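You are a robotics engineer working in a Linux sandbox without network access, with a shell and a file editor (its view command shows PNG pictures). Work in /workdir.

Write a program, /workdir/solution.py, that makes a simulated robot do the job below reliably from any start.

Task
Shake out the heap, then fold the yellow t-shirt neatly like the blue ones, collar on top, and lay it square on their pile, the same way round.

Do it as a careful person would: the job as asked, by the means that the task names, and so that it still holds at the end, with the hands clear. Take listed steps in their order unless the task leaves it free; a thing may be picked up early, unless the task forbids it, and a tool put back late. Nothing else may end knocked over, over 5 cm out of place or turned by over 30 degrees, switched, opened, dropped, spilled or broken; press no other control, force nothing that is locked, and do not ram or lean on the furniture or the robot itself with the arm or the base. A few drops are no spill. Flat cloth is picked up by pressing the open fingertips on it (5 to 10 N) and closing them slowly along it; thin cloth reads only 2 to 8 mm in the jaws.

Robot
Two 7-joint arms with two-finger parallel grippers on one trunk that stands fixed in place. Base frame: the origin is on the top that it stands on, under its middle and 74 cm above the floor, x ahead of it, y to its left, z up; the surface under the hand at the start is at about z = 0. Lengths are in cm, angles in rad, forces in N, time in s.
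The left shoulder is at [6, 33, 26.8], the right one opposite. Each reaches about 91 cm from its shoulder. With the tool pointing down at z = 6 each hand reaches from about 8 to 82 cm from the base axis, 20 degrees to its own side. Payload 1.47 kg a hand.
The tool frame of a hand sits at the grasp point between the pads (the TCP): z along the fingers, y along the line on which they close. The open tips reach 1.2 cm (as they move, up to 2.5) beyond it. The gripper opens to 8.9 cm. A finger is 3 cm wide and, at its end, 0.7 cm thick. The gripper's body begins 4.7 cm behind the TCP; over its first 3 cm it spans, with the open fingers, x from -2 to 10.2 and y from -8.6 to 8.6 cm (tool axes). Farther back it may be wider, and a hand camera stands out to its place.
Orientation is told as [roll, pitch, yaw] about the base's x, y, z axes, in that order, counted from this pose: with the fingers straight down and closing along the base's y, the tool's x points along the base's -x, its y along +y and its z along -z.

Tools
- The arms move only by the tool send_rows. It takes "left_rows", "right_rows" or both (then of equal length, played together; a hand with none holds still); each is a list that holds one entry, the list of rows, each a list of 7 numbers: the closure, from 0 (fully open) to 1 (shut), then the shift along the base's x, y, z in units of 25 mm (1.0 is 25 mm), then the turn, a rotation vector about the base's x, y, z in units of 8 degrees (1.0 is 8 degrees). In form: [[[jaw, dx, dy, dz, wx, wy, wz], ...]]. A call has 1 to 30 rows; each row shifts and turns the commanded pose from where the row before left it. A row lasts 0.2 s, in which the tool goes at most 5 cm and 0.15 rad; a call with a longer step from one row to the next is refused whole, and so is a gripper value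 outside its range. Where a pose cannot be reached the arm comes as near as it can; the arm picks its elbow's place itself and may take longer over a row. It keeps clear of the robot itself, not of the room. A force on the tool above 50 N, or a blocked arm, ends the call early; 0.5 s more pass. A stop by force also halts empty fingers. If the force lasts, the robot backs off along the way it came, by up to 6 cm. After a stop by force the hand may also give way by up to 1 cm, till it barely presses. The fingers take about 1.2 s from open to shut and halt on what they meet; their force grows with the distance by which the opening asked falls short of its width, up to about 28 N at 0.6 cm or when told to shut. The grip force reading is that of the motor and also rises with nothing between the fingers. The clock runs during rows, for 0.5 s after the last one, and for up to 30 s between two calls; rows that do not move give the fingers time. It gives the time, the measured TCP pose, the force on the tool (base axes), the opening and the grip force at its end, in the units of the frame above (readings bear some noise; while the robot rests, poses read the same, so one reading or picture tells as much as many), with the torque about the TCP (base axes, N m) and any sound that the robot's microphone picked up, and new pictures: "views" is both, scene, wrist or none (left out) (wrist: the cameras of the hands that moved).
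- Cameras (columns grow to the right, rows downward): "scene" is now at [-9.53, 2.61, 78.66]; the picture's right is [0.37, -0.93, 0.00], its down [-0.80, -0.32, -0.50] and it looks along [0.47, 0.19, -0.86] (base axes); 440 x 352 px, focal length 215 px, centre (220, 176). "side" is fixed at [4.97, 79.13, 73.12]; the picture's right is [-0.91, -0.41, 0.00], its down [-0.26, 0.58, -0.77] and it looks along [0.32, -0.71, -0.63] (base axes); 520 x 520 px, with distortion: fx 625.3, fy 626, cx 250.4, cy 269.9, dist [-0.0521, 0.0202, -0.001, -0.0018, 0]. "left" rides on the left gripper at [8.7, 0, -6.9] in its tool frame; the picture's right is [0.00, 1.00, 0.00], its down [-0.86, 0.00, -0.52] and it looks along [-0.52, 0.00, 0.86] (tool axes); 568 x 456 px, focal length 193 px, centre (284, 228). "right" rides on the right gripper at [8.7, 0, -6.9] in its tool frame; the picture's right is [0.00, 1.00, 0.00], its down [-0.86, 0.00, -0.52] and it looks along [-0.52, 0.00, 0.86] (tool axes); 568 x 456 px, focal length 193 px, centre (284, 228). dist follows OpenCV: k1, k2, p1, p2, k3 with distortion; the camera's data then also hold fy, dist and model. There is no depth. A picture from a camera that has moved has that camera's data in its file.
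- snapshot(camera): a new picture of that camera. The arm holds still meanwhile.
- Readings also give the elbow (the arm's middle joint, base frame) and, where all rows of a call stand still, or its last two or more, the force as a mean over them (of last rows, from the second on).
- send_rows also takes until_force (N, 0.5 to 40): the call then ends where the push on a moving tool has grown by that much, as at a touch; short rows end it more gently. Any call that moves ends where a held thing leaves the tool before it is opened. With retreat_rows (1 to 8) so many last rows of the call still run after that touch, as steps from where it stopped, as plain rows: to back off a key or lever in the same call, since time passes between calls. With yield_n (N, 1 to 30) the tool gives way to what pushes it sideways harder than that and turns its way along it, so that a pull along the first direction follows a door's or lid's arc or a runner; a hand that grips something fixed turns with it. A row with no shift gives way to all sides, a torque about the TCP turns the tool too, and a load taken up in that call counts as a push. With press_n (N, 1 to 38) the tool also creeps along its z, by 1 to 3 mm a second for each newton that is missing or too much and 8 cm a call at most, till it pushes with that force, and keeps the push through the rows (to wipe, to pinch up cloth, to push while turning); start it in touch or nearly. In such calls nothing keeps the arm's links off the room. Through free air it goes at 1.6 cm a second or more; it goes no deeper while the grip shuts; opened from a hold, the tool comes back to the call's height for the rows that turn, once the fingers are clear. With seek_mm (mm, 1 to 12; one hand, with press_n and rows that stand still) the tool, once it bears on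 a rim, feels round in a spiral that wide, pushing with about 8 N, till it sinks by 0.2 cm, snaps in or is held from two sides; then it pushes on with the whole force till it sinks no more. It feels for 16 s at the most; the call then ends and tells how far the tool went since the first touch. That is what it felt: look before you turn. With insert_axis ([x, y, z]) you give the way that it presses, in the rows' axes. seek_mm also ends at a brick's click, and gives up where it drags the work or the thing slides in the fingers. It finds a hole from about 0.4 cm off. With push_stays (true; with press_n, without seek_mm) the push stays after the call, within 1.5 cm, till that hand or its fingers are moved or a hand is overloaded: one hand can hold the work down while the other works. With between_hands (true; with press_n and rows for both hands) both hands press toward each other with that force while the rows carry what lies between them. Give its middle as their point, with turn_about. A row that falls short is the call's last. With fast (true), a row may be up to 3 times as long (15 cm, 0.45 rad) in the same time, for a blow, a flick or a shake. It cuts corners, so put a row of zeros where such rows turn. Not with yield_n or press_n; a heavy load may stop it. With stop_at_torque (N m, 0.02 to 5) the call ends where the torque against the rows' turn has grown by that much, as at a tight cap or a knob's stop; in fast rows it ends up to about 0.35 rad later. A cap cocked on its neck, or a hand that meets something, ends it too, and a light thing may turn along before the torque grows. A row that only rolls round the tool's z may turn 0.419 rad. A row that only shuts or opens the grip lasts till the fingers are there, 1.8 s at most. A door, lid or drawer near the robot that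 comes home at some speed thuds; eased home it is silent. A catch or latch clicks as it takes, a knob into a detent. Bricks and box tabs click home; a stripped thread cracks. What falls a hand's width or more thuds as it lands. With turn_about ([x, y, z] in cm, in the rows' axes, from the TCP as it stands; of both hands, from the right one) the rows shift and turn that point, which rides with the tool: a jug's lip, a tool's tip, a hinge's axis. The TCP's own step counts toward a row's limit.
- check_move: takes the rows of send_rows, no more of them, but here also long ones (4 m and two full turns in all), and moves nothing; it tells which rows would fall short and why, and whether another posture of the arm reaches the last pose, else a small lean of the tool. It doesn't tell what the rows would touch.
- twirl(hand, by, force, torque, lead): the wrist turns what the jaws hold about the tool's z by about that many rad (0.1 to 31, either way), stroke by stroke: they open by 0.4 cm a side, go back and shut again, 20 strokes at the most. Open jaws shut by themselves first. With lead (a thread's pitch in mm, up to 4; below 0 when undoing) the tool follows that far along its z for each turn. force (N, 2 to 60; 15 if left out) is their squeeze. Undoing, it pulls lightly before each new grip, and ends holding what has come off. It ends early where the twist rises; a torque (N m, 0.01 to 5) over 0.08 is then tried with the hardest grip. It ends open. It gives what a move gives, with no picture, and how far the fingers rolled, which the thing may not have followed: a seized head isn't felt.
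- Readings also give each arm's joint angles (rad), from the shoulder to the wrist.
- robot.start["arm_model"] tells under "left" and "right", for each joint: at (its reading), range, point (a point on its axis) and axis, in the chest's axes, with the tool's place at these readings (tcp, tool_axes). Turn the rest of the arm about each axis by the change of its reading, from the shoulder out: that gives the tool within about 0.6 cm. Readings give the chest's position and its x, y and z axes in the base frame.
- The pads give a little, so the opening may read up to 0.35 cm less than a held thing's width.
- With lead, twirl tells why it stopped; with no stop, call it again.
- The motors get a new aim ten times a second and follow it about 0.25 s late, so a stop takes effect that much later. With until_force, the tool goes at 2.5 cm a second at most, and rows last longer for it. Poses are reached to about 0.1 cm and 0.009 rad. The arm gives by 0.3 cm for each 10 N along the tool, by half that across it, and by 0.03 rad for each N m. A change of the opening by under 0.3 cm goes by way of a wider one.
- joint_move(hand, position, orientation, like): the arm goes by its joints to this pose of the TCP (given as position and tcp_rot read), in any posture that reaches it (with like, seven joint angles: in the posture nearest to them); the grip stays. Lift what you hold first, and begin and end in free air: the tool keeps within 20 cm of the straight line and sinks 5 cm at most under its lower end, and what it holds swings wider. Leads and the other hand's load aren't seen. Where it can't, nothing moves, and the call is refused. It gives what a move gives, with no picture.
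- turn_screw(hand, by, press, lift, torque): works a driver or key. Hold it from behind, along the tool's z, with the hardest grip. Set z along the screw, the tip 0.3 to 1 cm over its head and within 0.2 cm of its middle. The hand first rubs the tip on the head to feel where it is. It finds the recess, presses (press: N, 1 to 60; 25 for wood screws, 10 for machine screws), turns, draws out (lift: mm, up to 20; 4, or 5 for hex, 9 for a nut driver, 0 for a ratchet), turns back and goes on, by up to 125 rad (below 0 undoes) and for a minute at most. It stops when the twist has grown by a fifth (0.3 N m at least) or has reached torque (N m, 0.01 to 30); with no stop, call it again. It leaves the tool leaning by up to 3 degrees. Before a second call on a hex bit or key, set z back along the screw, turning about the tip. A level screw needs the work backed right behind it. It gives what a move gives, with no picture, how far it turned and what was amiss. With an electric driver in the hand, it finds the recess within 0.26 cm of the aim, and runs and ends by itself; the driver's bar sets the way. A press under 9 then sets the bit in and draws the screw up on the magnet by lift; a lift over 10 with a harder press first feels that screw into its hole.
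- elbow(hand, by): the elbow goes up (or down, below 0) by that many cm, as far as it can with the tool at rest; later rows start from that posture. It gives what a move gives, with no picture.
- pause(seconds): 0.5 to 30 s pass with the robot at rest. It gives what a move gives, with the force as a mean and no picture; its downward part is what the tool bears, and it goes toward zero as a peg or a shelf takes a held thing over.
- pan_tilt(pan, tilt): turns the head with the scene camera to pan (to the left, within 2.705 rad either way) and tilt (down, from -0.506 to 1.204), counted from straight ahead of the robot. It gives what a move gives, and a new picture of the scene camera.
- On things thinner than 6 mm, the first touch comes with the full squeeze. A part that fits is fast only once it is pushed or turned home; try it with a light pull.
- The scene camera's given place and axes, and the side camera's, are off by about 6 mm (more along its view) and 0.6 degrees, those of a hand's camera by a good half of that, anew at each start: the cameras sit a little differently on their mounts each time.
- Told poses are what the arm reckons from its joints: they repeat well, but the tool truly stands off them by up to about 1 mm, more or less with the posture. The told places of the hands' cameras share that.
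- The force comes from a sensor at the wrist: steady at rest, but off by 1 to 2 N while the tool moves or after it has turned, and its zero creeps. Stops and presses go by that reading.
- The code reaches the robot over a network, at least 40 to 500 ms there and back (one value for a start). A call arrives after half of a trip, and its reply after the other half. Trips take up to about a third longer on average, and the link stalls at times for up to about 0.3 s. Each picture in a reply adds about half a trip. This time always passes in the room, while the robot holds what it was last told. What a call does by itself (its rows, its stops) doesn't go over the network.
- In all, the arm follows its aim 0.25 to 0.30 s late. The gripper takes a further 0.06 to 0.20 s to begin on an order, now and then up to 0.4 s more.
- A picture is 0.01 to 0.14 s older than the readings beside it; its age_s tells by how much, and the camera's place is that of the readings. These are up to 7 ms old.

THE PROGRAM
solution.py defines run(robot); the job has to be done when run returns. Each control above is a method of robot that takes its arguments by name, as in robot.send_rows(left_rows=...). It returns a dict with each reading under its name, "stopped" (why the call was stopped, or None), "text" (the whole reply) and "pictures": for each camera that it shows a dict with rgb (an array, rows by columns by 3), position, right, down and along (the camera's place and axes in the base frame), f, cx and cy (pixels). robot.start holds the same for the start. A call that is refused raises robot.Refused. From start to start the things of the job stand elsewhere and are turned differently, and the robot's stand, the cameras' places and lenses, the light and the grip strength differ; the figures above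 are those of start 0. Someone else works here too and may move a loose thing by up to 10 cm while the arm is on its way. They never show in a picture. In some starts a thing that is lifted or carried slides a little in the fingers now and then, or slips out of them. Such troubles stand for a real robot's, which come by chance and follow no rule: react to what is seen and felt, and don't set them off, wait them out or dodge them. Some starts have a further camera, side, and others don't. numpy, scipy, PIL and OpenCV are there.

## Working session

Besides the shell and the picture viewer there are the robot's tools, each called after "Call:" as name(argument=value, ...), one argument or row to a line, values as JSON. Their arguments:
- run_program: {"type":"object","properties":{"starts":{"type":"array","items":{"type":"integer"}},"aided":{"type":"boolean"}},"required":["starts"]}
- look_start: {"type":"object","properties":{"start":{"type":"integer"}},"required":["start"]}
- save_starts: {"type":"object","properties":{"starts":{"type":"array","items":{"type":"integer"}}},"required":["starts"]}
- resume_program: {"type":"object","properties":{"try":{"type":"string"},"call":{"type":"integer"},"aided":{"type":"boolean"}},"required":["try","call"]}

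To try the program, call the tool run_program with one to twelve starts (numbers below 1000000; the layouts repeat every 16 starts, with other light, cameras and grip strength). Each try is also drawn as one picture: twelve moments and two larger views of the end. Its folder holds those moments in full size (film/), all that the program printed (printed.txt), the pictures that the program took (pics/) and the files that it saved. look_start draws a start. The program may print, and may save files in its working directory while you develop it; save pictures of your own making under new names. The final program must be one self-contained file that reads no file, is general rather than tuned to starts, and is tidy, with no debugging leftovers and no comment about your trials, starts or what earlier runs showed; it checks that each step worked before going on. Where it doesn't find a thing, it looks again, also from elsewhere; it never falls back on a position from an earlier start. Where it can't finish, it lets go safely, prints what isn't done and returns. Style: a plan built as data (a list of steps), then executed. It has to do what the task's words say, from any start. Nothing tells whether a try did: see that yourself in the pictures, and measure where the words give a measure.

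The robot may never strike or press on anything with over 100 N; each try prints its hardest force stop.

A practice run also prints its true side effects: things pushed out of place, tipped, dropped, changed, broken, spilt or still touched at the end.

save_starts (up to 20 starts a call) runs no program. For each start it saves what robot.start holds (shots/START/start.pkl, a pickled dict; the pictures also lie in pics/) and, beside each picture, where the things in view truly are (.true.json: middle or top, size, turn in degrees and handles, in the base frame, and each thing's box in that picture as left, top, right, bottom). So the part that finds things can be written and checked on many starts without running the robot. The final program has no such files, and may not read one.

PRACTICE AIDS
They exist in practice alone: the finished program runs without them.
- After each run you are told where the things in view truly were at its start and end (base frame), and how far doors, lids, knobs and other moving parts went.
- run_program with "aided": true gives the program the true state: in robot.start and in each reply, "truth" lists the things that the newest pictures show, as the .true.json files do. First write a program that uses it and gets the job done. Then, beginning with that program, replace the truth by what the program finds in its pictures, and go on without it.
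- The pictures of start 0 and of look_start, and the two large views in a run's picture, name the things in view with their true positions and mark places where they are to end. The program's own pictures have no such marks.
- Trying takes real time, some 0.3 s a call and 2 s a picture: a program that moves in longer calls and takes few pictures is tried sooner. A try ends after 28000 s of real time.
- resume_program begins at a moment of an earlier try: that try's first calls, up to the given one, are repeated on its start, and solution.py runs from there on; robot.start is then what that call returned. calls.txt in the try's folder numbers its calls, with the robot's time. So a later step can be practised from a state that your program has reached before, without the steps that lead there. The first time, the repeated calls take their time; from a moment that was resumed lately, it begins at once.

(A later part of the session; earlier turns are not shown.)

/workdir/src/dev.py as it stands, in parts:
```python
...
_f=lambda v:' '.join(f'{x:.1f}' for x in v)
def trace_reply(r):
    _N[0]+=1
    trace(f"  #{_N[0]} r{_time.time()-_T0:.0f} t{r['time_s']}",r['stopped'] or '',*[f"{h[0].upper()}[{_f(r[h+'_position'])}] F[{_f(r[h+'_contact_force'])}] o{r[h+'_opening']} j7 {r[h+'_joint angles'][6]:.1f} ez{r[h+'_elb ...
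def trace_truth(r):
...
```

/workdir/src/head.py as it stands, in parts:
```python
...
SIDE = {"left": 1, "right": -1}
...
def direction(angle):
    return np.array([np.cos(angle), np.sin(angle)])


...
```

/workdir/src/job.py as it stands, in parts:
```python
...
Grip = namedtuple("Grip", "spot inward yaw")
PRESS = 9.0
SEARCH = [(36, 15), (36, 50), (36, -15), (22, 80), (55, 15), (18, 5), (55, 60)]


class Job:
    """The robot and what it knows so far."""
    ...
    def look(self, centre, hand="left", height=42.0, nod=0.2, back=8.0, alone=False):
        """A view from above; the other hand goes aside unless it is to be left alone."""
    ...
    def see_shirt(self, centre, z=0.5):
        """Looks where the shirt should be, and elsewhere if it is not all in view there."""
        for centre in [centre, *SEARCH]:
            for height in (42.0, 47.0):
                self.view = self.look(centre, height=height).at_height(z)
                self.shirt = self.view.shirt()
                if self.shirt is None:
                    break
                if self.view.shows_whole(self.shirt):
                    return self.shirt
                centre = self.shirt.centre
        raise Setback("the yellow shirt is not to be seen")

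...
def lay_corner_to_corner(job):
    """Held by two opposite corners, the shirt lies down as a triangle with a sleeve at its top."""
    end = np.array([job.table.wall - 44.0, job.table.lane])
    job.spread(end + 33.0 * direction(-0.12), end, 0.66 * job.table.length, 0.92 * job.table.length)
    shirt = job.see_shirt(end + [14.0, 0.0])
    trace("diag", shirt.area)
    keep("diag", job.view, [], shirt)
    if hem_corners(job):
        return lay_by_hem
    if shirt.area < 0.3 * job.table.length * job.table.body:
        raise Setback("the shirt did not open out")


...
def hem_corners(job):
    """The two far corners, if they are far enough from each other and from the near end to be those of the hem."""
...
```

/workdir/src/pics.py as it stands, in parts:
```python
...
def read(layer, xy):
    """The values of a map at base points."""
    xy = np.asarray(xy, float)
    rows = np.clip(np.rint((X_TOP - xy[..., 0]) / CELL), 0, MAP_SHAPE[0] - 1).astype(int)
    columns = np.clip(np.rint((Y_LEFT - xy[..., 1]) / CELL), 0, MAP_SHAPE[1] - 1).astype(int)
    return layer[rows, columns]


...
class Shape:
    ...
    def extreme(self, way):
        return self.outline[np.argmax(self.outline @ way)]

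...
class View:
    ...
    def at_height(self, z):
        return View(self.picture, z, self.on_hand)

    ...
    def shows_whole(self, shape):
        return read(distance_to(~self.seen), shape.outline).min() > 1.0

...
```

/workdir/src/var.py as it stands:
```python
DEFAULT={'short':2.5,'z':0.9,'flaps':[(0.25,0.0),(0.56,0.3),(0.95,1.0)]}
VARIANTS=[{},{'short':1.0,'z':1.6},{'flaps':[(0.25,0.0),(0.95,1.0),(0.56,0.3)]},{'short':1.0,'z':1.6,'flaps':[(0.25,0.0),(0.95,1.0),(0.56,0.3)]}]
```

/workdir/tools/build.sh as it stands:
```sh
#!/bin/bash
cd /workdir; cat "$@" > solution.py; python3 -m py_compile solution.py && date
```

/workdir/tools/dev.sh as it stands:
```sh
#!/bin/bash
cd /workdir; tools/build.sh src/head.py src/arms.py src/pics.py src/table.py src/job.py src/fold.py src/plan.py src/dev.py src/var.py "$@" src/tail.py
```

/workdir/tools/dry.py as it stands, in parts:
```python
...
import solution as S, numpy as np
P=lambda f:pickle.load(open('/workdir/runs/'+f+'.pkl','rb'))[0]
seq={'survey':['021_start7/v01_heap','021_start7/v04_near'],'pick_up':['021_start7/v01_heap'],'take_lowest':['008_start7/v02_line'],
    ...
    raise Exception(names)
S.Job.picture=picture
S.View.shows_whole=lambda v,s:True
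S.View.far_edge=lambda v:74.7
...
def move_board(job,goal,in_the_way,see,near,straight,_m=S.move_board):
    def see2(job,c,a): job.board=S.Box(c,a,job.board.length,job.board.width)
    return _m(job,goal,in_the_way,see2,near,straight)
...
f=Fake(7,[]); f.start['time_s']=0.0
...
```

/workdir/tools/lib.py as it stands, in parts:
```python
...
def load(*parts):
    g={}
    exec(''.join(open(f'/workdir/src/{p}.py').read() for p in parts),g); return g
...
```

View /workdir/view/a.png

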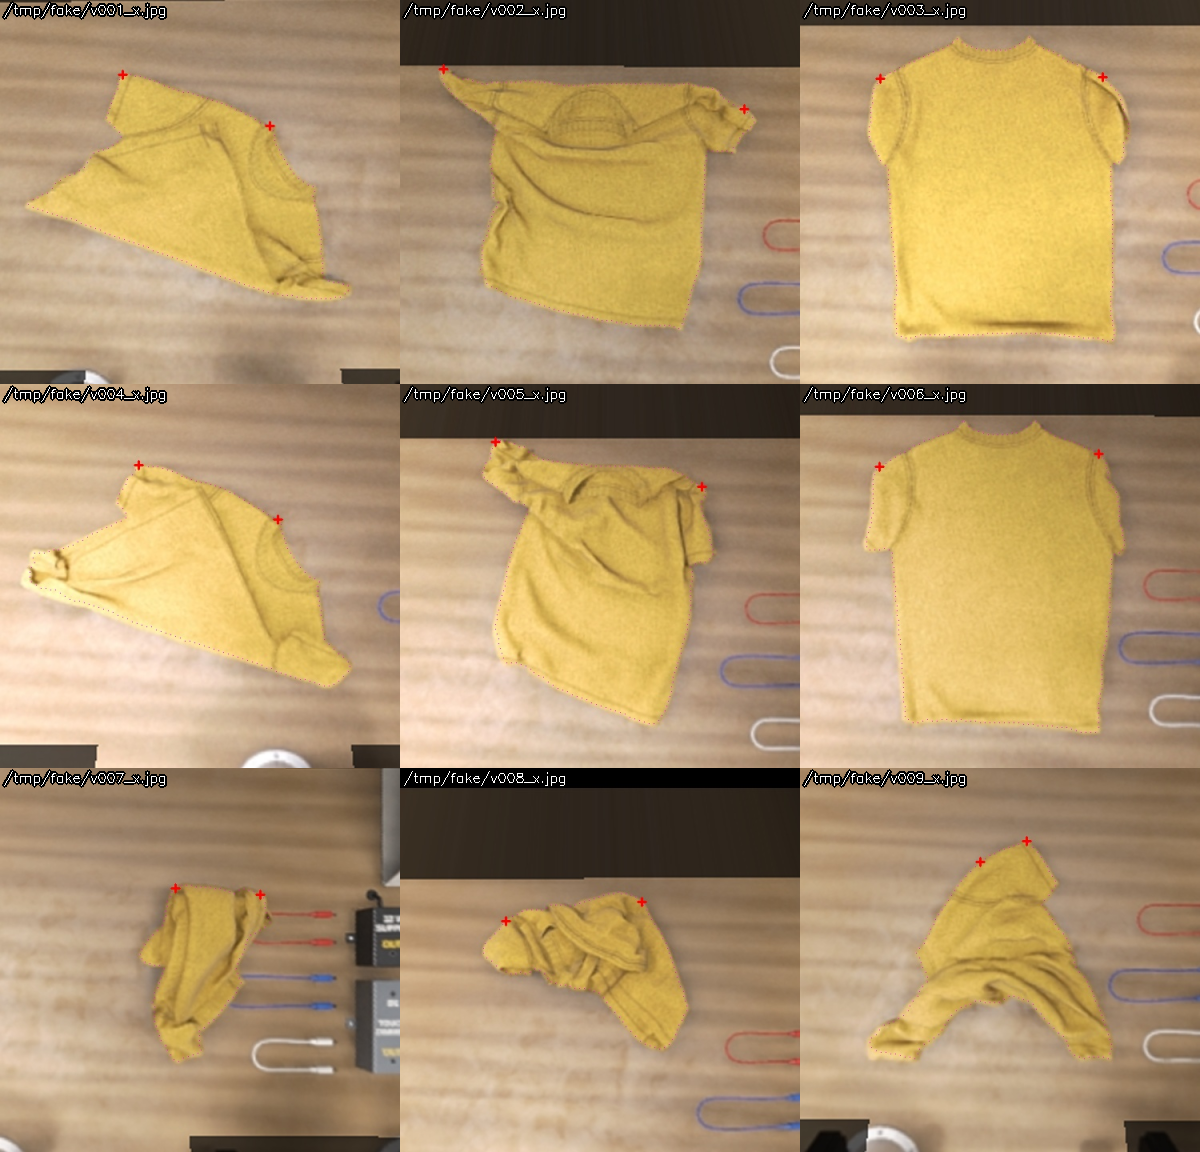

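```bash
cd /workdir && grep -n "def run" -A75 runs/008_start7/solution.py | cut -c1-200 | head -130
```

```text
360:def run(robot):
361-    a=Arms(robot)
362-    T=robot.start['truth']; yr=[t for t in T if t['name']=='blue link lead'][0]; far=68.4+yr['centre'][0]-29.8; yr=yr['corners'][0][1]
363-    var=int(round(true_shirt(robot.start)['centre'][0]*10))
364-    d={297:7,312:5,292:7,334:9,301:11,280:13,252:9,250:9,313:7,258:7,263:11,367:5,298:13,306:9,354:7,325:11}[var]; trace('variant',d)
365-    c=max(yr+19,0)
366-    views=[View(p,3.0,k!='scene') for k,p in robot.start['pictures'].items() if k!='side']
367-    heap=max((s for s in (v.shirt() for v in views) if s),key=lambda s:s.area)
368-    v=look(a,heap.centre+[0,-4]); s=v.shirt(); tip=s.loose_end(); out=s.outward(tip); g=tip-2*out
369-    keep('heap',v,[tip,g],s,reply=a.reply)
370-    ys=max(yr+4,-10)
371-    A=np.array([44 if ys<0 else 41,min(ys+28,32)])
372-    a.follow([{'left':Pose(at(A+[-6,36],30),1.3,0.0)}])
373-    y0=grip_yaw('right',g,heading(out),0,A)
374-    pinch(a,{'right':(g,y0)})
375-    back=unit(np.array([28,A[1]-34])-A); y1=y0+wrap(heading(back)-heading(out))
376-    a.follow([a.shifted(['right'],[0,0,10]),{'right':Pose(at(A,59),y1,1.0)}])
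377-    shake(a,['right'],[0,0,-8])
378-    p=at(A-back*4,30)
379-    a.follow([{'right':Pose(at(A-back*2,55),y1,1.0)},{'right':Pose(at(A+back*5,48),y1,1.0)},{'right':Pose(at(A+back*36,20),y1,1.0)}],step=4)
380-    a.follow([{'left':Pose(p,wound('left',p,heading(-back)),PINCH_JAW)}],views='wrist')
381-    v=View(a.reply['pictures']['left']); s=v.shirt(); tip=s.outline[np.argmin(s.outline@back)]; out=s.outward(tip); g=tip-2*out
382-    keep('line',v,[tip,g],s,reply=a.reply)
383-    head=math.radians(75); end=np.array([25,ys])+26*direction(head); mid=end+[10,0]
384-    yl=grip_yaw('left',g,heading(-back)+0.5*wrap(heading(out)-heading(-back)),wrap(head-heading(-back)),mid+26*direction(head))
385-    pinch(a,{'left':(g,yl)})
386-    a.follow([a.shifted(['left'],[0,0,20])],touching=True)
387-    b=Bar(a); a.follow(b.to(at(mid,40),head,48))
388-    b=stretch(a,12)
389-    shake(a,HANDS,[10,0,3],views='both')
390-    lay(a,b,end,across(direction(head)),32)
391-    v=look(a,np.array([41,ys+22])); s=v.shirt(); t=true_shirt(a.reply)
392-    i=int(np.argmin(np.linalg.norm(s.outline-t['neck'][:2],axis=1))); n=len(s.outline)
393-    sh=[]
394-    for sg in(1,-1):
395-        j=i
396-        while np.linalg.norm(s.outline[j%n]-s.outline[i])<5.8+d*0.95 and abs(j-i)<n//3: j+=sg
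397-        e=s.outline[j%n]; o=s.outward(e,4); sh.append((e-1.5*o,o))
398-    S1=np.array(t['own_corners'][2][:2]); sh.sort(key=lambda q:np.linalg.norm(q[0]-S1))
399-    pts={'left':sh[0][0],'right':sh[1][0]}; h0=heading(pts['left']-pts['right'])
400-    keep('diag',v,list(pts.values()),s,reply=a.reply)
401-    mid=np.array([36,c])
402-    two_pinch(a,pts,{'left':h0,'right':h0+math.pi},math.pi/2,mid)
403-    b=Bar(a); a.follow(b.to(at(b.mid+0.5*at(s.centre-b.mid[:2],0),30),width=b.width-1)+b.to(at(mid,50),math.pi/2))
404-    b=stretch(a,6)
405-    shake(a,HANDS,[9,0,0],views='both')
406-    lay(a,b,np.array([far-7,c]),np.array([1,0]),43,drag=1)
407-    v=look(a,np.array([42,c])); s=v.shirt(); keep('flat',v,[],s,reply=a.reply); trace('area',s.area)
408-    # hem hold
409-    cs={h:s.outline[np.argmax(s.outline@[-1,SIDE[h]*0.6])] for h in HANDS}
410-    pts={h:cs[h]-2*s.outward(cs[h]) for h in HANDS}; h0=heading(pts['left']-pts['right'])
411-    two_pinch(a,pts,{'left':h0,'right':h0+math.pi},math.pi/2,mid)
412-    b=Bar(a); a.follow(b.to(at([40,c],30),width=b.width-1)+b.to(at([44,c],50),math.pi/2))
413-    b=stretch(a,6)
414-    shake(a,HANDS,[-9,0,0],views='both')
415-    lay(a,b,np.array([far-49,c]),np.array([-1,0]),44,drag=1)
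416-    v=look(a,np.array([42,c])); s=v.shirt(); keep('hem',v,list(pts.values()),s,reply=a.reply); trace('area',s.area)
417-_run=run
418:def run(robot):
419-    try: _run(robot)
420-    except Exception as e:
421-        import traceback; trace('FAIL',repr(e),traceback.format_exc()[-500:])
```

```bash
cd /workdir && python3 - <<'EOF'
import re
p='src/job.py'; s=open(p).read()
s=s.replace('''            for height in (42.0, 47.0):
                self.view = self.look(centre, height=height).at_height(z)
                self.shirt = self.view.shirt()
                if self.shirt is None:
                    break
                if self.view.shows_whole(self.shirt):
                    return self.shirt
                centre = self.shirt.centre
        raise''','''            for height in LOOK_HEIGHTS:
                view = self.look(centre, height=height).at_height(z)
                shirt = view.shirt()
                if shirt is None:
                    break
                if view.shows_whole(shirt) or height == LOOK_HEIGHTS[-1]:
                    self.view, self.shirt = view, shirt
                    return shirt
                centre = shirt.centre
        raise''')
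s=s.replace('''PRESS = 9.0
''','''PRESS = 9.0
LOOK_HEIGHTS = (42.0, 45.0, 48.0)
''')
s=s.replace('''    if hem_corners(job):
        return lay_by_hem
    if shirt.area < 0.3''','''    if shirt.area > 0.7 * job.table.length * job.table.body and hem_corners(job):
        return lay_by_hem
    if shirt.area < 0.3''')
open(p,'w').write(s)
p='tools/dry.py'; s=open(p).read()
s=s.replace("S.Job.picture=picture","S.Job.picture=picture\nS.hem_corners=lambda j:{h:j.shirt.extreme(S.direction(S.SIDE[h]*0.7)) for h in S.HANDS}")
open(p,'w').write(s)
EOF
tools/dev.sh; timeout 500 python3 tools/dry.py 2>&1 | cut -c1-260 | head -80
```

```text
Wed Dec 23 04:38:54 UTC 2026
VARIANT {'short': 2.5, 'z': 0.9, 'flaps': [(0.25, 0.0), (0.56, 0.3), (0.95, 1.0)], 'id': 0}
STEP look over the table @0 r0
pile <12.4 62.7 19.5deg 27.9x22.9> <12.6 62.6 18.4deg 23.1x20.2>
table 74.7 -23.5 6.5 <42.3 3.4 -8.0deg 48.2x35.0> <12.6 62.6 18.4deg 24.1x21.2>
STEP pick up the heap @3 r1
hover right 0.0 0.0
STEP shake it out @9 r1
STEP take its lowest corner @11 r1
hover left 0.0 0.0
STEP lay it out corner to corner @18 r1
taut 60.169254233264404
diag 921.8125
STEP lay it out by the shoulders @27 r1
hover left 0.0 0.0
taut 60.1692542332644
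STEP lay it flat by the hem @41 r1
hover left 0.0 0.0
taut 60.169254233264404
flat <45.1 4.8 -22.5deg 48.6x39.0> 0.794 0.937 site <42.3 3.4 -8.0deg 48.2x35.0>
SETBACK lay it flat by the hem the shirt does not lie flat
STEP lay it flat by the hem @57 r2
hover left 0.0 0.0
taut 60.1692542332644
flat <45.1 4.8 -22.5deg 48.6x39.0> 0.794 0.937 site <42.3 3.4 -8.0deg 48.2x35.0>
SETBACK lay it flat by the hem the shirt does not lie flat
STEP lay it flat by the hem @73 r2
hover left 0.0 0.0
taut 60.1692542332644
flat <45.1 4.8 -22.5deg 48.6x39.0> 0.794 0.937 site <42.3 3.4 -8.0deg 48.2x35.0>
SETBACK lay it flat by the hem the shirt does not lie flat
STEP lay it flat by the hem @89 r2
hover left 0.0 0.0
taut 60.1692542332644
flat <45.1 4.8 -22.5deg 48.6x39.0> 0.794 0.937 site <42.3 3.4 -8.0deg 48.2x35.0>
SETBACK lay it flat by the hem the shirt does not lie flat
STEP lay it flat by the hem @105 r3
hover left 0.0 0.0
taut 60.1692542332644
flat <45.1 4.8 -22.5deg 48.6x39.0> 0.794 0.937 site <42.3 3.4 -8.0deg 48.2x35.0>
SETBACK lay it flat by the hem the shirt does not lie flat
STEP lay it flat by the hem @121 r3
hover left 0.0 0.0
taut 60.1692542332644
flat <45.1 4.8 -22.5deg 48.6x39.0> 0.794 0.937 site <42.3 3.4 -8.0deg 48.2x35.0>
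SETBACK lay it flat by the hem the shirt does not lie flat
STEP lay it flat by the hem @137 r3
hover left 0.0 0.0
taut 60.1692542332644
flat <45.1 4.8 -22.5deg 48.6x39.0> 0.794 0.937 site <42.3 3.4 -8.0deg 48.2x35.0>
SETBACK lay it flat by the hem the shirt does not lie flat
STEP lay it flat by the hem @153 r4
hover left 0.0 0.0
taut 60.1692542332644
flat <45.1 4.8 -22.5deg 48.6x39.0> 0.794 0.937 site <42.3 3.4 -8.0deg 48.2x35.0>
SETBACK lay it flat by the hem the shirt does not lie flat
STEP lay it flat by the hem @169 r4
hover left 0.0 0.0
taut 60.1692542332644
flat <45.1 4.8 -22.5deg 48.6x39.0> 0.794 0.937 site <42.3 3.4 -8.0deg 48.2x35.0>
SETBACK lay it flat by the hem the shirt does not lie flat
STEP lay it flat by the hem @185 r5
hover left 0.0 0.0
taut 60.1692542332644
flat <45.1 4.8 -22.5deg 48.6x39.0> 0.794 0.937 site <42.3 3.4 -8.0deg 48.2x35.0>
SETBACK lay it flat by the hem the shirt does not lie flat
STEP lay it flat by the hem @201 r5
hover left 0.0 0.0
taut 60.1692542332644
flat <45.1 4.8 -22.5deg 48.6x39.0> 0.794 0.937 site <42.3 3.4 -8.0deg 48.2x35.0>
SETBACK lay it flat by the hem the shirt does not lie flat
STEP lay it flat by the hem @217 r5
hover left 0.0 0.0
taut 60.1692542332644
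flat <45.1 4.8 -22.5deg 48.6x39.0> 0.794 0.937 site <42.3 3.4 -8.0deg 48.2x35.0>
SETBACK lay it flat by the hem the shirt does not lie flat
STEP lay it flat by the hem @233 r6
hover left 0.0 0.0
taut 60.1692542332644
flat <45.1 4.8 -22.5deg 48.6x39.0> 0.794 0.937 site <42.3 3.4 -8.0deg 48.2x35.0>
SETBACK lay it flat by the hem the shirt does not lie flat
```

```bash
cd /workdir && python3 - <<'EOF'
p='tools/dry.py'; s=open(p).read()
s=s.replace("P=lambda f:pickle.load(open('/workdir/runs/'+f+'.pkl','rb'))[0]","""def P(f):
    p=dict(pickle.load(open('/workdir/runs/'+f+'.pkl','rb'))[0])
    if f.startswith('018') or f.endswith('v05_hem'):
        c=np.array([44.0,2.0,0]); m=np.array([-1,-1,1])
        p['position']=c+m*(np.array(p['position'])-c)
        for k in('right','down','along'): p[k]=m*np.array(p[k])
    return p""")
open(p,'w').write(s)
EOF
timeout 500 python3 tools/dry.py 2>&1 | cut -c1-260 | sed -n 14,70p
```

```text
hover left 0.0 0.0
taut 60.1692542332644
STEP lay it flat by the hem @41 r1
hover left 0.0 0.0
taut 60.169254233264404
flat <41.8 2.3 2.6deg 46.3x34.2> 0.968 0.937 site <42.3 3.4 -8.0deg 48.2x35.0>
STEP fold in the right side @55 r2
flap -1 -11.6 17.5 5.9 right 0.08
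hover right 0.0 0.0
side -1 0.25 <42.8 -1.9 -11.1deg 46.9x27.9> 17.5 21.0 21.6 18.5 17.2 16.7 16.9 17.3 17.2 | 12.8 17.8 17.9 16.4 13.5 12.2 11.0 9.5 8.8
flap -1 2.8 10.9 1.5 right -0.19
hover right 0.0 0.0
side -1 0.56 <42.7 -2.3 -9.0deg 46.8x27.6> 9.8 11.8 13.6 15.4 16.9 17.0 16.7 17.2 17.0 | 12.3 17.1 17.1 15.8 13.0 12.0 11.0 9.7 9.2
STEP fold in the left side @71 r2
flap 1 -11.7 10.7 1.5 left -0.18
hover left 0.0 0.0
side 1 0.25 <42.2 0.6 -11.1deg 45.9x24.2> 9.1 11.1 12.5 13.7 15.2 15.3 14.6 15.0 15.1 | 9.8 9.3 8.7 8.0 7.6 7.8 9.4 10.5 11.2
flap 1 2.8 13.3 2.0 left -0.22
hover left 0.0 0.0
side 1 0.56 <43.5 4.6 3.7deg 47.3x19.6> 9.4 9.9 10.3 10.5 10.7 11.1 9.8 9.2 8.4 | 9.9 10.2 10.5 10.6 10.7 10.4 9.8 9.1 8.2
STEP fold the collar end over @85 r2
hover left 0.0 0.0
packet <61.9 5.4 -0.0deg 23.8x22.2> 0.781
STEP bring the pile up to it @93 r2
pile <12.4 62.7 19.5deg 27.9x22.9> <12.6 62.6 18.4deg 23.1x20.2>
station <34.0 5.4 0.0deg 27.9x22.9>
push plan 3.24 [10.  +0.j   4.7-61.4j  0.  +0.j ] [-0.1  -0.24  0.  ]
push (10+0j) -0.1 (-15.5+0.9j) 1.55
push plan 2.09 [0.  +0.j  4.7-61.4j 0.  +0.j ] [ 0.   -0.24  0.  ]
push (4.7-61.4j) -0.24 (-0.5+13j) 2.06
STEP lay it on the pile @101 r3
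packet <61.9 5.4 -0.0deg 23.8x22.2> 0.781
hover left 0.0 0.0
SETBACK lay it on the pile the right hand cannot reach [31. 60.  6.]
STEP lay it on the pile @108 r3
packet <61.9 5.4 -0.0deg 23.8x22.2> 0.781
hover left 0.0 0.0
SETBACK lay it on the pile the right hand cannot reach [31. 60.  6.]
STEP lay it on the pile @115 r4
packet <61.9 5.4 -0.0deg 23.8x22.2> 0.781
hover left 0.0 0.0
SETBACK lay it on the pile the right hand cannot reach [31. 60.  6.]
STEP lay it on the pile @122 r4
packet <61.9 5.4 -0.0deg 23.8x22.2> 0.781
hover left 0.0 0.0
SETBACK lay it on the pile the right hand cannot reach [31. 60.  6.]
STEP lay it on the pile @129 r4
packet <61.9 5.4 -0.0deg 23.8x22.2> 0.781
hover left 0.0 0.0
SETBACK lay it on the pile the right hand cannot reach [31. 60.  6.]
STEP lay it on the pile @136 r4
packet <61.9 5.4 -0.0deg 23.8x22.2> 0.781
hover left 0.0 0.0
SETBACK lay it on the pile the right hand cannot reach [31. 60.  6.]
STEP lay it on the pile @143 r4
packet <61.9 5.4 -0.0deg 23.8x22.2> 0.781
hover left 0.0 0.0
```

```bash
cd /workdir && sed -i "s|def see2(job,c,a): job.board=S.Box(c,a,job.board.length,job.board.width)|def see2(job,c,a): job.board=S.Box(c,a,job.board.length,job.board.width); job.top_shirt=S.Box(c,a,23.3,20.3)|" tools/dry.py && timeout 500 python3 tools/dry.py 2>&1 | cut -c1-260 | sed -n 42,70p
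```

```text
push plan 2.09 [0.  +0.j  4.7-61.4j 0.  +0.j ] [ 0.   -0.24  0.  ]
push (4.7-61.4j) -0.24 (-0.5+13j) 2.06
STEP lay it on the pile @101 r3
packet <61.9 5.4 -0.0deg 23.8x22.2> 0.781
hover left 0.0 0.0
loaded <53.0 0.8 4.6deg 24.2x23.5> <53.0 0.8 4.6deg 24.1x23.5>
load <1.9 0.0 0.0deg 24.1x23.5>
STEP put the pile back @111 r3
loaded <53.0 0.8 4.6deg 24.2x23.5> <53.0 0.8 4.6deg 24.1x23.5>
push plan 3.01 [  0.  +0.j  -18.4+68.8j -10.  +0.j ] [0.   0.16 0.1 ]
push (-18.4+68.8j) 0.16 (3.3-13j) 2.08
push plan 1.15 [  0.+0.j -10.+0.j   0.+0.j] [0.  0.1 0. ]
push (-10+0j) 0.1 (15.5+0.9j) 0.71
  #119 r4 t324.0  L[28.8 69.6 14.6] F[0.
cpu 3.8995280265808105
```

```bash
cd /workdir && python3 - <<'EOF'
p='src/dev.py'; s=open(p).read()
s=s.replace("def trace_reply(r):\n    _N[0]+=1\n","LIMIT=3300\ndef trace_reply(r):\n    _N[0]+=1\n    if _time.time()-_T0>LIMIT: raise TimeoutError('dev limit')\n")
open(p,'w').write(s)
EOF
tools/dev.sh
```

```text
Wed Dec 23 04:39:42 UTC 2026
```

Call:
run_program(
  starts=[0,1,2,3,5,7,8,9,11,12,13,15],
  aided=true,
)

```text
start 0: the program ran to its end; ended at 484 s after 219 calls; force stops 0; side effects: none; picture: runs/023_start0/film.png
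truly, at the start (base frame, cm): yellow t-shirt middle [29.7, 24.7, 3.5], its own corners (two of the hem, then the upper outer ends) [[28.8, 29.5, 0.1], [30.7, 24.5, 0.1], [22.9, 15.1, 0.1], [25.2, 23.3, 0.1]], the middle of its top edge [26.5, 22.5, 5.8], 16% lying open; blue link lead middle [34.8, 0.0, 0.2]; red link lead middle [44.8, -2.0, 0.3]; blue barrel plug middle [37.0, -9.3, 0.6], turned 180.0 degrees; red barrel plug middle [42.6, -9.3, 0.6], turned -3.0 degrees; blue barrel plug middle [32.6, -9.3, 0.6], turned 0.0 degrees; red barrel plug middle [47.0, -9.3, 0.6], turned -176.0 degrees; white link lead middle [24.8, -2.5, 0.3]; white barrel plug middle [27.0, -9.3, 0.6], turned -175.0 degrees; white barrel plug middle [22.6, -9.3, 0.6], turned -4.0 degrees
truly, at the end (base frame, cm): yellow t-shirt middle [29.8, 31.4, 1.3], its own corners (two of the hem, then the upper outer ends) [[22.7, 60.4, 0.2], [33.2, 41.2, 0.6], [27.3, 5.5, 0.5], [47.9, 36.4, 0.1]], the middle of its top edge [33.5, 13.9, 0.2], 49% lying open; folded blue t-shirt middle [13.9, 94.1, 4.0], turned -76.0 degrees; blue barrel plug middle [32.6, -9.3, 0.6], turned 0.0 degrees; blue barrel plug middle [37.0, -9.3, 0.6], turned 180.0 degrees; white barrel plug middle [27.0, -9.3, 0.6], turned -175.0 degrees; white barrel plug middle [22.6, -9.3, 0.6], turned -4.0 degrees; red barrel plug middle [42.6, -9.3, 0.6], turned -3.0 degrees; folded blue t-shirt middle [14.9, 95.4, 1.9], turned -79.0 degrees; red barrel plug middle [47.0, -9.3, 0.6], turned -176.0 degrees; pile board middle [14.3, 94.5, 0.5], turned -78.0 degrees; white link lead middle [24.8, -2.5, 0.3]; blue link lead middle [34.8, 0.0, 0.2]
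lay it flat by the hem: the shirt lies with its front up
lay it out by the shoulders: the cloth slipped out of the fingers
lay it flat by the hem: the shirt lies with its front up
lay it out by the shoulders: the hem did not come to lie open
pick up the heap: the right hand cannot reach [23. 59.  0.]
pick up the heap: the right hand cannot reach [23. 59.  0.]
pick up the heap: the right hand cannot reach [23. 59.  0.]
pick up the heap: the right hand cannot reach [23. 59.  0.]
pick up the heap: the right hand cannot reach [23. 59.  0.]
pick up the heap: the right hand cannot reach [23. 59.  0.]
pick up the heap: the right hand cannot reach [23. 59.  0.]
pick up the heap: the right hand cannot reach [23. 59.  0.]
pick up the heap: the right hand cannot reach [23. 59.  0.]
pick up the heap: the right hand cannot reach [23. 59.  0.]
pick up the heap: the right hand cannot reach [23. 59.  0.]
not done: pick up the heap
not done: shake it out
not done: take its lowest corner
not done: lay it out corner to corner
not done: lay it out by the shoulders
not done: lay it flat by the hem
not done: fold in the right side
not done: fold in the left side
not done: fold the collar end over
not done: bring the pile up to it
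not done: lay it on the pile
not done: put the pile back

start 1: the program ran to its end; ended at 280 s after 158 calls; force stops 0; side effects: none; picture: runs/023_start1/film.png
truly, at the start (base frame, cm): yellow t-shirt middle [31.2, 6.6, 3.5], its own corners (two of the hem, then the upper outer ends) [[28.0, 10.3, 0.1], [32.1, 6.9, 0.1], [29.9, -5.0, 0.1], [27.9, 3.2, 0.1]], the middle of its top edge [29.5, 3.2, 5.8], 16% lying open; red link lead middle [39.8, -22.0, 0.3]; red barrel plug middle [42.0, -29.3, 0.6], turned -176.0 degrees; blue link lead middle [29.8, -20.0, 0.2]; red barrel plug middle [37.6, -29.3, 0.6], turned -3.0 degrees; blue barrel plug middle [32.0, -29.3, 0.6], turned 180.0 degrees; blue barrel plug middle [27.6, -29.3, 0.6], turned 0.0 degrees; white link lead middle [19.8, -22.5, 0.3]; white barrel plug middle [22.0, -29.3, 0.6], turned -175.0 degrees; white barrel plug middle [17.6, -29.3, 0.6], turned -4.0 degrees
truly, at the end (base frame, cm): yellow t-shirt middle [41.7, 14.1, 0.6], its own corners (two of the hem, then the upper outer ends) [[66.4, 27.9, 0.8], [63.9, 6.6, 2.2], [31.9, 6.0, 1.6], [32.2, 28.5, 0.1]], the middle of its top edge [19.9, 11.5, 0.2], 74% lying open; red link lead middle [39.8, -22.0, 0.3]; red barrel plug middle [42.0, -29.3, 0.6], turned -176.0 degrees; red barrel plug middle [37.6, -29.3, 0.6], turned -3.0 degrees; blue link lead middle [29.8, -20.0, 0.2]; folded blue t-shirt middle [12.1, 61.7, 4.0], turned -111.0 degrees; blue barrel plug middle [32.0, -29.3, 0.6], turned 180.0 degrees; folded blue t-shirt middle [13.1, 62.0, 1.9], turned -114.0 degrees
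fold in the right side: the right arm fell short
fold in the right side: the shirt is no longer where it was seen
fold in the right side: the shirt is no longer where it was seen
fold in the right side: the shirt is no longer where it was seen
fold in the right side: the shirt is no longer where it was seen
fold in the right side: the shirt is no longer where it was seen
fold in the right side: the shirt is no longer where it was seen
fold in the right side: the shirt is no longer where it was seen
fold in the right side: the shirt is no longer where it was seen
fold in the right side: the shirt is no longer where it was seen
fold in the right side: the shirt is no longer where it was seen
fold in the right side: the shirt is no longer where it was seen
fold in the right side: the shirt is no longer where it was seen
fold in the right side: the shirt is no longer where it was seen
fold in the right side: the shirt is no longer where it was seen
not done: fold in the right side
not done: fold in the left side
not done: fold the collar end over
not done: bring the pile up to it
not done: lay it on the pile
not done: put the pile back

start 2: the program ran to its end; ended at 571 s after 228 calls; force stops 1, the hardest at 50 N; side effects: wt tee is still touched; picture: runs/023_start2/film.png
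truly, at the start (base frame, cm): yellow t-shirt middle [29.2, -0.6, 3.5], its own corners (two of the hem, then the upper outer ends) [[25.1, 2.1, 0.1], [30.0, 0.0, 0.1], [31.3, -12.1, 0.1], [27.1, -4.8, 0.1]], the middle of its top edge [28.5, -4.4, 5.8], 16% lying open; red link lead middle [39.8, -27.0, 0.3]; blue link lead middle [29.8, -25.0, 0.2]; red barrel plug middle [42.0, -34.3, 0.6], turned -176.0 degrees; red barrel plug middle [37.6, -34.3, 0.6], turned -3.0 degrees; blue barrel plug middle [32.0, -34.3, 0.6], turned 180.0 degrees; blue barrel plug middle [27.6, -34.3, 0.6], turned 0.0 degrees; white link lead middle [19.8, -27.5, 0.3]; white barrel plug middle [22.0, -34.3, 0.6], turned -175.0 degrees; white barrel plug middle [17.6, -34.3, 0.6], turned -4.0 degrees
truly, at the end (base frame, cm): yellow t-shirt middle [46.3, 25.7, 6.6], its own corners (two of the hem, then the upper outer ends) [[39.1, 15.3, 3.5], [38.4, 11.9, 0.1], [32.8, 21.9, 0.2], [51.7, 31.2, 20.9]], the middle of its top edge [49.4, 27.5, 7.1], 23% lying open; blue link lead middle [29.8, -25.0, 0.2]; red link lead middle [39.8, -27.0, 0.3]; white link lead middle [19.8, -27.5, 0.3]
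lay it out by the shoulders: the hem did not come to lie open
take its lowest corner: the right arm fell short
take its lowest corner: the right arm fell short
take its lowest corner: stopped in row 5 (left hand): the force on the tool passed its limit at 50 N (the readings are from after the stop); the commanded pose is now the measured one
lay it out corner to corner: the left arm fell short
lay it flat by the hem: the shirt lies with its front up
lay it flat by the hem: the shirt lies with its front up

start 3: the program ran to its end; ended at 574 s after 231 calls; force stops 0; side effects: wt tee is still touched; picture: runs/023_start3/film.png
truly, at the start (base frame, cm): yellow t-shirt middle [33.4, 0.5, 3.5], its own corners (two of the hem, then the upper outer ends) [[30.0, 4.1, 0.1], [34.3, 0.9, 0.1], [32.9, -11.2, 0.1], [30.4, -3.1, 0.1]], the middle of its top edge [31.9, -3.0, 5.8], 16% lying open; red link lead middle [44.8, -27.0, 0.3]; blue link lead middle [34.8, -25.0, 0.2]; red barrel plug middle [42.6, -34.3, 0.6], turned -3.0 degrees; blue barrel plug middle [37.0, -34.3, 0.6], turned 180.0 degrees; red barrel plug middle [47.0, -34.3, 0.6], turned -176.0 degrees; blue barrel plug middle [32.6, -34.3, 0.6], turned 0.0 degrees; white link lead middle [24.8, -27.5, 0.3]; white barrel plug middle [27.0, -34.3, 0.6], turned -175.0 degrees; white barrel plug middle [22.6, -34.3, 0.6], turned -4.0 degrees
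truly, at the end (base frame, cm): yellow t-shirt middle [36.1, 11.6, 1.3], its own corners (two of the hem, then the upper outer ends) [[51.2, 8.2, 0.2], [34.2, -9.5, 1.8], [27.1, -8.3, 1.2], [35.6, 29.6, 0.8]], the middle of its top edge [30.1, 18.2, 0.2], 42% lying open; blue link lead middle [34.8, -25.0, 0.2]; white link lead middle [24.8, -27.5, 0.3]; red link lead middle [44.8, -27.0, 0.3]; white barrel plug middle [27.0, -34.3, 0.6], turned -175.0 degrees; blue barrel plug middle [32.6, -34.3, 0.6], turned 0.0 degrees; white barrel plug middle [22.6, -34.3, 0.6], turned -4.0 degrees; blue barrel plug middle [37.0, -34.3, 0.6], turned 180.0 degrees; red barrel plug middle [42.6, -34.3, 0.6], turned -3.0 degrees; red barrel plug middle [47.0, -34.3, 0.6], turned -176.0 degrees; folded blue t-shirt middle [15.7, 66.3, 4.0], turned -116.0 degrees; folded blue t-shirt middle [16.7, 66.8, 1.9], turned -118.0 degrees; pile board middle [16.3, 66.3, 0.5], turned -117.0 degrees
lay it flat by the hem: the shirt lies with its front up
lay it flat by the hem: the shirt lies with its front up
lay it out by the shoulders: the hem did not come to lie open
lay it out by the shoulders: the hem did not come to lie open

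start 5: the program ran to its end; ended at 297 s after 152 calls; force stops 0; side effects: none; picture: runs/023_start5/film.png
truly, at the start (base frame, cm): yellow t-shirt middle [30.1, 0.9, 3.5], its own corners (two of the hem, then the upper outer ends) [[27.7, 5.1, 0.1], [31.1, 1.0, 0.1], [26.6, -10.3, 0.1], [26.3, -1.9, 0.1]], the middle of its top edge [27.8, -2.2, 5.8], 16% lying open; red link lead middle [39.8, -27.0, 0.3]; blue link lead middle [29.8, -25.0, 0.2]; red barrel plug middle [42.0, -34.3, 0.6], turned -176.0 degrees; red barrel plug middle [37.6, -34.3, 0.6], turned -3.0 degrees; blue barrel plug middle [32.0, -34.3, 0.6], turned 180.0 degrees; blue barrel plug middle [27.6, -34.3, 0.6], turned 0.0 degrees; white link lead middle [19.8, -27.5, 0.3]; white barrel plug middle [22.0, -34.3, 0.6], turned -175.0 degrees
truly, at the end (base frame, cm): yellow t-shirt middle [39.7, 11.7, 0.6], its own corners (two of the hem, then the upper outer ends) [[64.7, 23.7, 0.2], [62.0, 3.6, 1.2], [30.6, 6.0, 2.0], [31.2, 25.7, 0.1]], the middle of its top edge [18.1, 10.1, 0.2], 72% lying open; red link lead middle [39.8, -27.0, 0.3]; red barrel plug middle [42.0, -34.3, 0.6], turned -176.0 degrees; red barrel plug middle [37.6, -34.3, 0.6], turned -3.0 degrees; blue link lead middle [29.8, -25.0, 0.2]; blue barrel plug middle [32.0, -34.3, 0.6], turned 180.0 degrees
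fold in the right side: the right arm fell short
could not recover: the right arm fell short
fold in the right side: the right arm fell short
could not recover: the right arm fell short
fold in the right side: the right arm fell short
could not recover: the right arm fell short
fold in the right side: the right arm fell short
could not recover: the right arm fell short
fold in the right side: the right arm fell short
could not recover: the right arm fell short
fold in the right side: the shirt is no longer where it was seen
fold in the right side: the shirt is no longer where it was seen
fold in the right side: the shirt is no longer where it was seen
fold in the right side: the shirt is no longer where it was seen
fold in the right side: the shirt is no longer where it was seen
fold in the right side: the shirt is no longer where it was seen
fold in the right side: the shirt is no longer where it was seen
fold in the right side: the shirt is no longer where it was seen
fold in the right side: the shirt is no longer where it was seen
fold in the right side: the shirt is no longer where it was seen
not done: fold in the right side
not done: fold in the left side
not done: fold the collar end over
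not done: bring the pile up to it
not done: lay it on the pile
not done: put the pile back

start 7: the program ran to its end; ended at 428 s after 174 calls; force stops 0; side effects: none; picture: runs/023_start7/film.png
truly, at the start (base frame, cm): yellow t-shirt middle [28.0, -2.5, 3.5], its own corners (two of the hem, then the upper outer ends) [[25.2, 1.4, 0.1], [29.0, -2.3, 0.1], [25.9, -14.0, 0.1], [24.6, -5.7, 0.1]], the middle of its top edge [26.1, -5.8, 5.8], 16% lying open; blue link lead middle [34.8, -30.0, 0.2]; red link lead middle [44.8, -32.0, 0.3]; blue barrel plug middle [37.0, -39.3, 0.6], turned 180.0 degrees; red barrel plug middle [42.6, -39.3, 0.6], turned -3.0 degrees; blue barrel plug middle [32.6, -39.3, 0.6], turned 0.0 degrees; white link lead middle [24.8, -32.5, 0.3]; red barrel plug middle [47.0, -39.3, 0.6], turned -176.0 degrees; white barrel plug middle [27.0, -39.3, 0.6], turned -175.0 degrees; white barrel plug middle [22.6, -39.3, 0.6], turned -4.0 degrees
truly, at the end (base frame, cm): yellow t-shirt middle [11.6, 63.9, 6.4], its own corners (two of the hem, then the upper outer ends) [[21.6, 76.5, 6.3], [24.3, 54.9, 0.4], [7.7, 55.1, 6.1], [9.3, 65.2, 5.6]], the middle of its top edge [20.6, 66.7, 5.7], 30% lying open; blue link lead middle [34.8, -30.0, 0.2]; folded blue t-shirt middle [11.6, 62.9, 4.0], turned -69.0 degrees; white link lead middle [24.8, -32.5, 0.3]; red link lead middle [44.8, -32.0, 0.3]

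start 8: the program ran to its end; ended at 323 s after 158 calls; force stops 0; side effects: none; picture: runs/023_start8/film.png
truly, at the start (base frame, cm): yellow t-shirt middle [25.2, 34.9, 3.5], its own corners (two of the hem, then the upper outer ends) [[23.3, 39.4, 0.1], [26.2, 35.0, 0.1], [20.7, 24.1, 0.1], [21.1, 32.5, 0.1]], the middle of its top edge [22.6, 32.1, 5.8], 16% lying open; red barrel plug middle [47.0, 0.7, 0.6], turned -176.0 degrees; red barrel plug middle [42.6, 0.7, 0.6], turned -3.0 degrees; red link lead middle [44.8, 8.0, 0.3]; blue barrel plug middle [37.0, 0.7, 0.6], turned 180.0 degrees; blue barrel plug middle [32.6, 0.7, 0.6], turned 0.0 degrees; blue link lead middle [34.8, 10.0, 0.2]; white barrel plug middle [27.0, 0.7, 0.6], turned -176.0 degrees; white link lead middle [24.8, 7.5, 0.3]; white barrel plug middle [22.6, 0.7, 0.6], turned -4.0 degrees; wiring chart middle [61.2, -30.0, 13.3], turned -90.0 degrees
truly, at the end (base frame, cm): yellow t-shirt middle [44.8, 31.6, 0.8], its own corners (two of the hem, then the upper outer ends) [[64.0, 45.7, 0.2], [63.1, 15.5, 0.3], [33.7, 28.2, 2.7], [36.1, 39.4, 1.6]], the middle of its top edge [24.1, 35.3, 0.2], 54% lying open; red link lead middle [44.8, 8.0, 0.3]; blue barrel plug middle [32.7, 0.8, 0.6], turned 176.0 degrees; white barrel plug middle [27.0, 0.7, 0.6], turned -176.0 degrees; blue barrel plug middle [37.0, 0.7, 0.6], turned 178.0 degrees; wiring chart middle [61.2, -30.0, 13.3], turned -90.0 degrees; white barrel plug middle [22.6, 0.7, 0.6], turned -4.0 degrees
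fold in the left side: the shirt is no longer where it was seen
fold in the left side: the shirt is no longer where it was seen
fold in the left side: the shirt is no longer where it was seen
fold in the left side: the shirt is no longer where it was seen
fold in the left side: the shirt is no longer where it was seen
fold in the left side: the shirt is no longer where it was seen
fold in the left side: the shirt is no longer where it was seen
fold in the left side: the shirt is no longer where it was seen
fold in the left side: the shirt is no longer where it was seen
fold in the left side: the shirt is no longer where it was seen
fold in the left side: the shirt is no longer where it was seen
fold in the left side: the shirt is no longer where it was seen
fold in the left side: the shirt is no longer where it was seen
fold in the left side: the shirt is no longer where it was seen
fold in the left side: the shirt is no longer where it was seen
not done: fold in the left side
not done: fold the collar end over
not done: bring the pile up to it
not done: lay it on the pile
not done: put the pile back

start 9: the program ran to its end; ended at 708 s after 285 calls; force stops 0; side effects: none; picture: runs/023_start9/film.png
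truly, at the start (base frame, cm): yellow t-shirt middle [25.0, 8.4, 3.5], its own corners (two of the hem, then the upper outer ends) [[21.8, 12.0, 0.1], [26.0, 8.7, 0.1], [24.0, -3.3, 0.1], [21.9, 4.8, 0.1]], the middle of its top edge [23.4, 4.9, 5.8], 16% lying open; red link lead middle [39.8, -22.0, 0.3]; blue link lead middle [29.8, -20.0, 0.2]; red barrel plug middle [37.6, -29.3, 0.6], turned -3.0 degrees; red barrel plug middle [42.0, -29.3, 0.6], turned -176.0 degrees; blue barrel plug middle [32.0, -29.3, 0.6], turned 180.0 degrees; blue barrel plug middle [27.6, -29.3, 0.6], turned 0.0 degrees; white link lead middle [19.8, -22.5, 0.3]; white barrel plug middle [22.0, -29.3, 0.6], turned -176.0 degrees; white barrel plug middle [17.6, -29.3, 0.6], turned -4.0 degrees
truly, at the end (base frame, cm): yellow t-shirt middle [45.3, 7.2, 0.7], its own corners (two of the hem, then the upper outer ends) [[38.3, 28.8, 0.2], [56.7, 26.8, 0.2], [65.7, -10.6, 0.1], [19.1, 8.9, 1.2]], the middle of its top edge [39.2, -10.2, 0.2], 79% lying open; red link lead middle [39.8, -22.0, 0.3]; red barrel plug middle [42.0, -29.3, 0.6], turned -176.0 degrees; red barrel plug middle [37.6, -29.3, 0.6], turned -3.0 degrees; blue link lead middle [29.8, -20.0, 0.2]; blue barrel plug middle [32.0, -29.3, 0.6], turned 180.0 degrees; blue barrel plug middle [27.6, -29.3, 0.6], turned 0.0 degrees
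lay it flat by the hem: the shirt lies with its front up
lay it flat by the hem: the shirt lies with its front up
lay it out corner to corner: the shirt did not open out
lay it flat by the hem: the shirt does not lie flat
lay it flat by the hem: the shirt is no longer where it was seen
lay it flat by the hem: the shirt is no longer where it was seen
lay it flat by the hem: the shirt does not lie flat
lay it flat by the hem: the shirt is no longer where it was seen
lay it flat by the hem: the shirt is no longer where it was seen
lay it flat by the hem: the shirt is no longer where it was seen
lay it flat by the hem: the shirt is no longer where it was seen
lay it flat by the hem: the shirt is no longer where it was seen
lay it flat by the hem: the shirt is no longer where it was seen
lay it flat by the hem: the shirt is no longer where it was seen
lay it flat by the hem: the shirt is no longer where it was seen
not done: lay it flat by the hem
not done: fold in the right side
not done: fold in the left side
not done: fold the collar end over
not done: bring the pile up to it
not done: lay it on the pile
not done: put the pile back

start 11: the program ran to its end; ended at 393 s after 177 calls; force stops 0; side effects: none; picture: runs/023_start11/film.png
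truly, at the start (base frame, cm): yellow t-shirt middle [31.3, -12.5, 3.5], its own corners (two of the hem, then the upper outer ends) [[27.8, -9.1, 0.1], [32.2, -12.1, 0.1], [31.1, -24.2, 0.1], [28.4, -16.3, 0.1]], the middle of its top edge [29.9, -16.1, 5.8], 16% lying open; red barrel plug middle [37.6, -44.3, 0.6], turned -3.0 degrees; red barrel plug middle [42.0, -44.3, 0.6], turned -176.0 degrees; blue barrel plug middle [32.0, -44.3, 0.6], turned 180.0 degrees; blue barrel plug middle [27.6, -44.3, 0.6], turned 0.0 degrees; red link lead middle [39.8, -37.0, 0.3]; white barrel plug middle [22.0, -44.3, 0.6], turned -176.0 degrees; blue link lead middle [29.8, -35.0, 0.2]; wiring chart middle [56.2, -75.0, 13.3], turned -90.0 degrees; white barrel plug middle [17.6, -44.3, 0.6], turned -4.0 degrees; white link lead middle [19.8, -37.5, 0.3]
truly, at the end (base frame, cm): yellow t-shirt middle [12.1, 57.9, 6.0], its own corners (two of the hem, then the upper outer ends) [[25.9, 68.6, 3.9], [28.4, 49.2, 1.3], [5.6, 48.5, 5.9], [5.7, 64.1, 6.1]], the middle of its top edge [20.4, 59.6, 5.6], 32% lying open; folded blue t-shirt middle [12.7, 58.7, 4.0], turned -78.0 degrees; blue link lead middle [29.8, -35.0, 0.2]

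start 12: the program ran to its end; ended at 448 s after 186 calls; force stops 0; side effects: none; picture: runs/023_start12/film.png
truly, at the start (base frame, cm): yellow t-shirt middle [25.8, 37.3, 3.5], its own corners (two of the hem, then the upper outer ends) [[24.5, 42.0, 0.1], [26.8, 37.2, 0.1], [19.8, 27.2, 0.1], [21.4, 35.5, 0.1]], the middle of its top edge [22.8, 34.9, 5.8], 17% lying open; red barrel plug middle [47.0, 0.7, 0.6], turned -176.0 degrees; red barrel plug middle [42.6, 0.7, 0.6], turned -3.0 degrees; red link lead middle [44.8, 8.0, 0.3]; blue barrel plug middle [37.0, 0.7, 0.6], turned 180.0 degrees; blue link lead middle [34.8, 10.0, 0.2]; blue barrel plug middle [32.6, 0.7, 0.6], turned 0.0 degrees; white barrel plug middle [27.0, 0.7, 0.6], turned -175.0 degrees; white link lead middle [24.8, 7.5, 0.3]; white barrel plug middle [22.6, 0.7, 0.6], turned -4.0 degrees; wiring chart middle [61.2, -30.0, 13.3], turned -90.0 degrees
truly, at the end (base frame, cm): yellow t-shirt middle [15.1, 102.6, 6.2], its own corners (two of the hem, then the upper outer ends) [[26.4, 101.8, 6.8], [20.3, 87.1, 2.4], [9.1, 96.5, 6.8], [14.0, 107.7, 5.5]], the middle of its top edge [22.3, 98.5, 5.6], 32% lying open; blue barrel plug middle [37.0, 0.5, 0.6], turned 177.0 degrees; white barrel plug middle [27.0, 0.7, 0.6], turned -175.0 degrees; blue barrel plug middle [32.5, 1.6, 0.6], turned -176.0 degrees; wiring chart middle [61.2, -30.0, 13.3], turned -90.0 degrees

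start 13: the program ran to its end; ended at 501 s after 197 calls; force stops 0; side effects: none; picture: runs/023_start13/film.png
truly, at the start (base frame, cm): yellow t-shirt middle [26.3, 2.9, 3.5], its own corners (two of the hem, then the upper outer ends) [[22.7, 6.2, 0.1], [27.2, 3.3, 0.1], [26.6, -8.8, 0.1], [23.6, -1.0, 0.1]], the middle of its top edge [25.1, -0.8, 5.8], 16% lying open; red link lead middle [39.8, -27.0, 0.3]; blue link lead middle [29.8, -25.0, 0.2]; red barrel plug middle [42.0, -34.3, 0.6], turned -176.0 degrees; red barrel plug middle [37.6, -34.3, 0.6], turned -3.0 degrees; blue barrel plug middle [32.0, -34.3, 0.6], turned 180.0 degrees; blue barrel plug middle [27.6, -34.3, 0.6], turned 0.0 degrees; white link lead middle [19.8, -27.5, 0.3]; white barrel plug middle [22.0, -34.3, 0.6], turned -175.0 degrees; white barrel plug middle [17.6, -34.3, 0.6], turned -4.0 degrees
truly, at the end (base frame, cm): yellow t-shirt middle [10.9, 67.8, 5.5], its own corners (two of the hem, then the upper outer ends) [[25.3, 76.2, 0.2], [22.2, 55.6, 3.0], [-1.0, 61.6, 6.0], [16.2, 77.9, 1.3]], the middle of its top edge [16.8, 58.7, 6.9], 34% lying open; blue link lead middle [29.8, -25.0, 0.2]; red link lead middle [39.8, -27.0, 0.3]; white link lead middle [19.8, -27.5, 0.3]; blue barrel plug middle [32.0, -34.3, 0.6], turned 180.0 degrees; blue barrel plug middle [27.6, -34.3, 0.6], turned 0.0 degrees; red barrel plug middle [37.6, -34.3, 0.6], turned -3.0 degrees; white barrel plug middle [22.0, -34.3, 0.6], turned -175.0 degrees; red barrel plug middle [42.0, -34.3, 0.6], turned -176.0 degrees

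start 15: the program ran to its end; ended at 545 s after 221 calls; force stops 0; side effects: wt tee is still touched; picture: runs/023_start15/film.png
truly, at the start (base frame, cm): yellow t-shirt middle [36.7, 14.2, 3.5], its own corners (two of the hem, then the upper outer ends) [[32.9, 17.3, 0.1], [37.6, 14.7, 0.1], [37.6, 2.5, 0.1], [34.2, 10.2, 0.1]], the middle of its top edge [35.6, 10.5, 5.8], 16% lying open; red link lead middle [44.8, -12.0, 0.3]; blue link lead middle [34.8, -10.0, 0.2]; red barrel plug middle [47.0, -19.3, 0.6], turned -176.0 degrees; red barrel plug middle [42.6, -19.3, 0.6], turned -3.0 degrees; blue barrel plug middle [37.0, -19.3, 0.6], turned 180.0 degrees; blue barrel plug middle [32.6, -19.3, 0.6], turned 0.0 degrees; white link lead middle [24.8, -12.5, 0.3]
truly, at the end (base frame, cm): yellow t-shirt middle [41.5, 27.5, 29.0], its own corners (two of the hem, then the upper outer ends) [[38.3, 26.5, 37.9], [44.5, 49.5, 38.7], [39.5, 38.9, 6.0], [37.9, 0.0, 38.0]], the middle of its top edge [39.8, 14.1, 16.2], 22% lying open; blue link lead middle [34.8, -10.0, 0.2]; red link lead middle [44.8, -12.0, 0.3]
lay it flat by the hem: the shirt lies with its front up
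lay it flat by the hem: the shirt lies with its front up
lay it out by the shoulders: the left arm fell short
lay it out by the shoulders: the hem did not come to lie open
```

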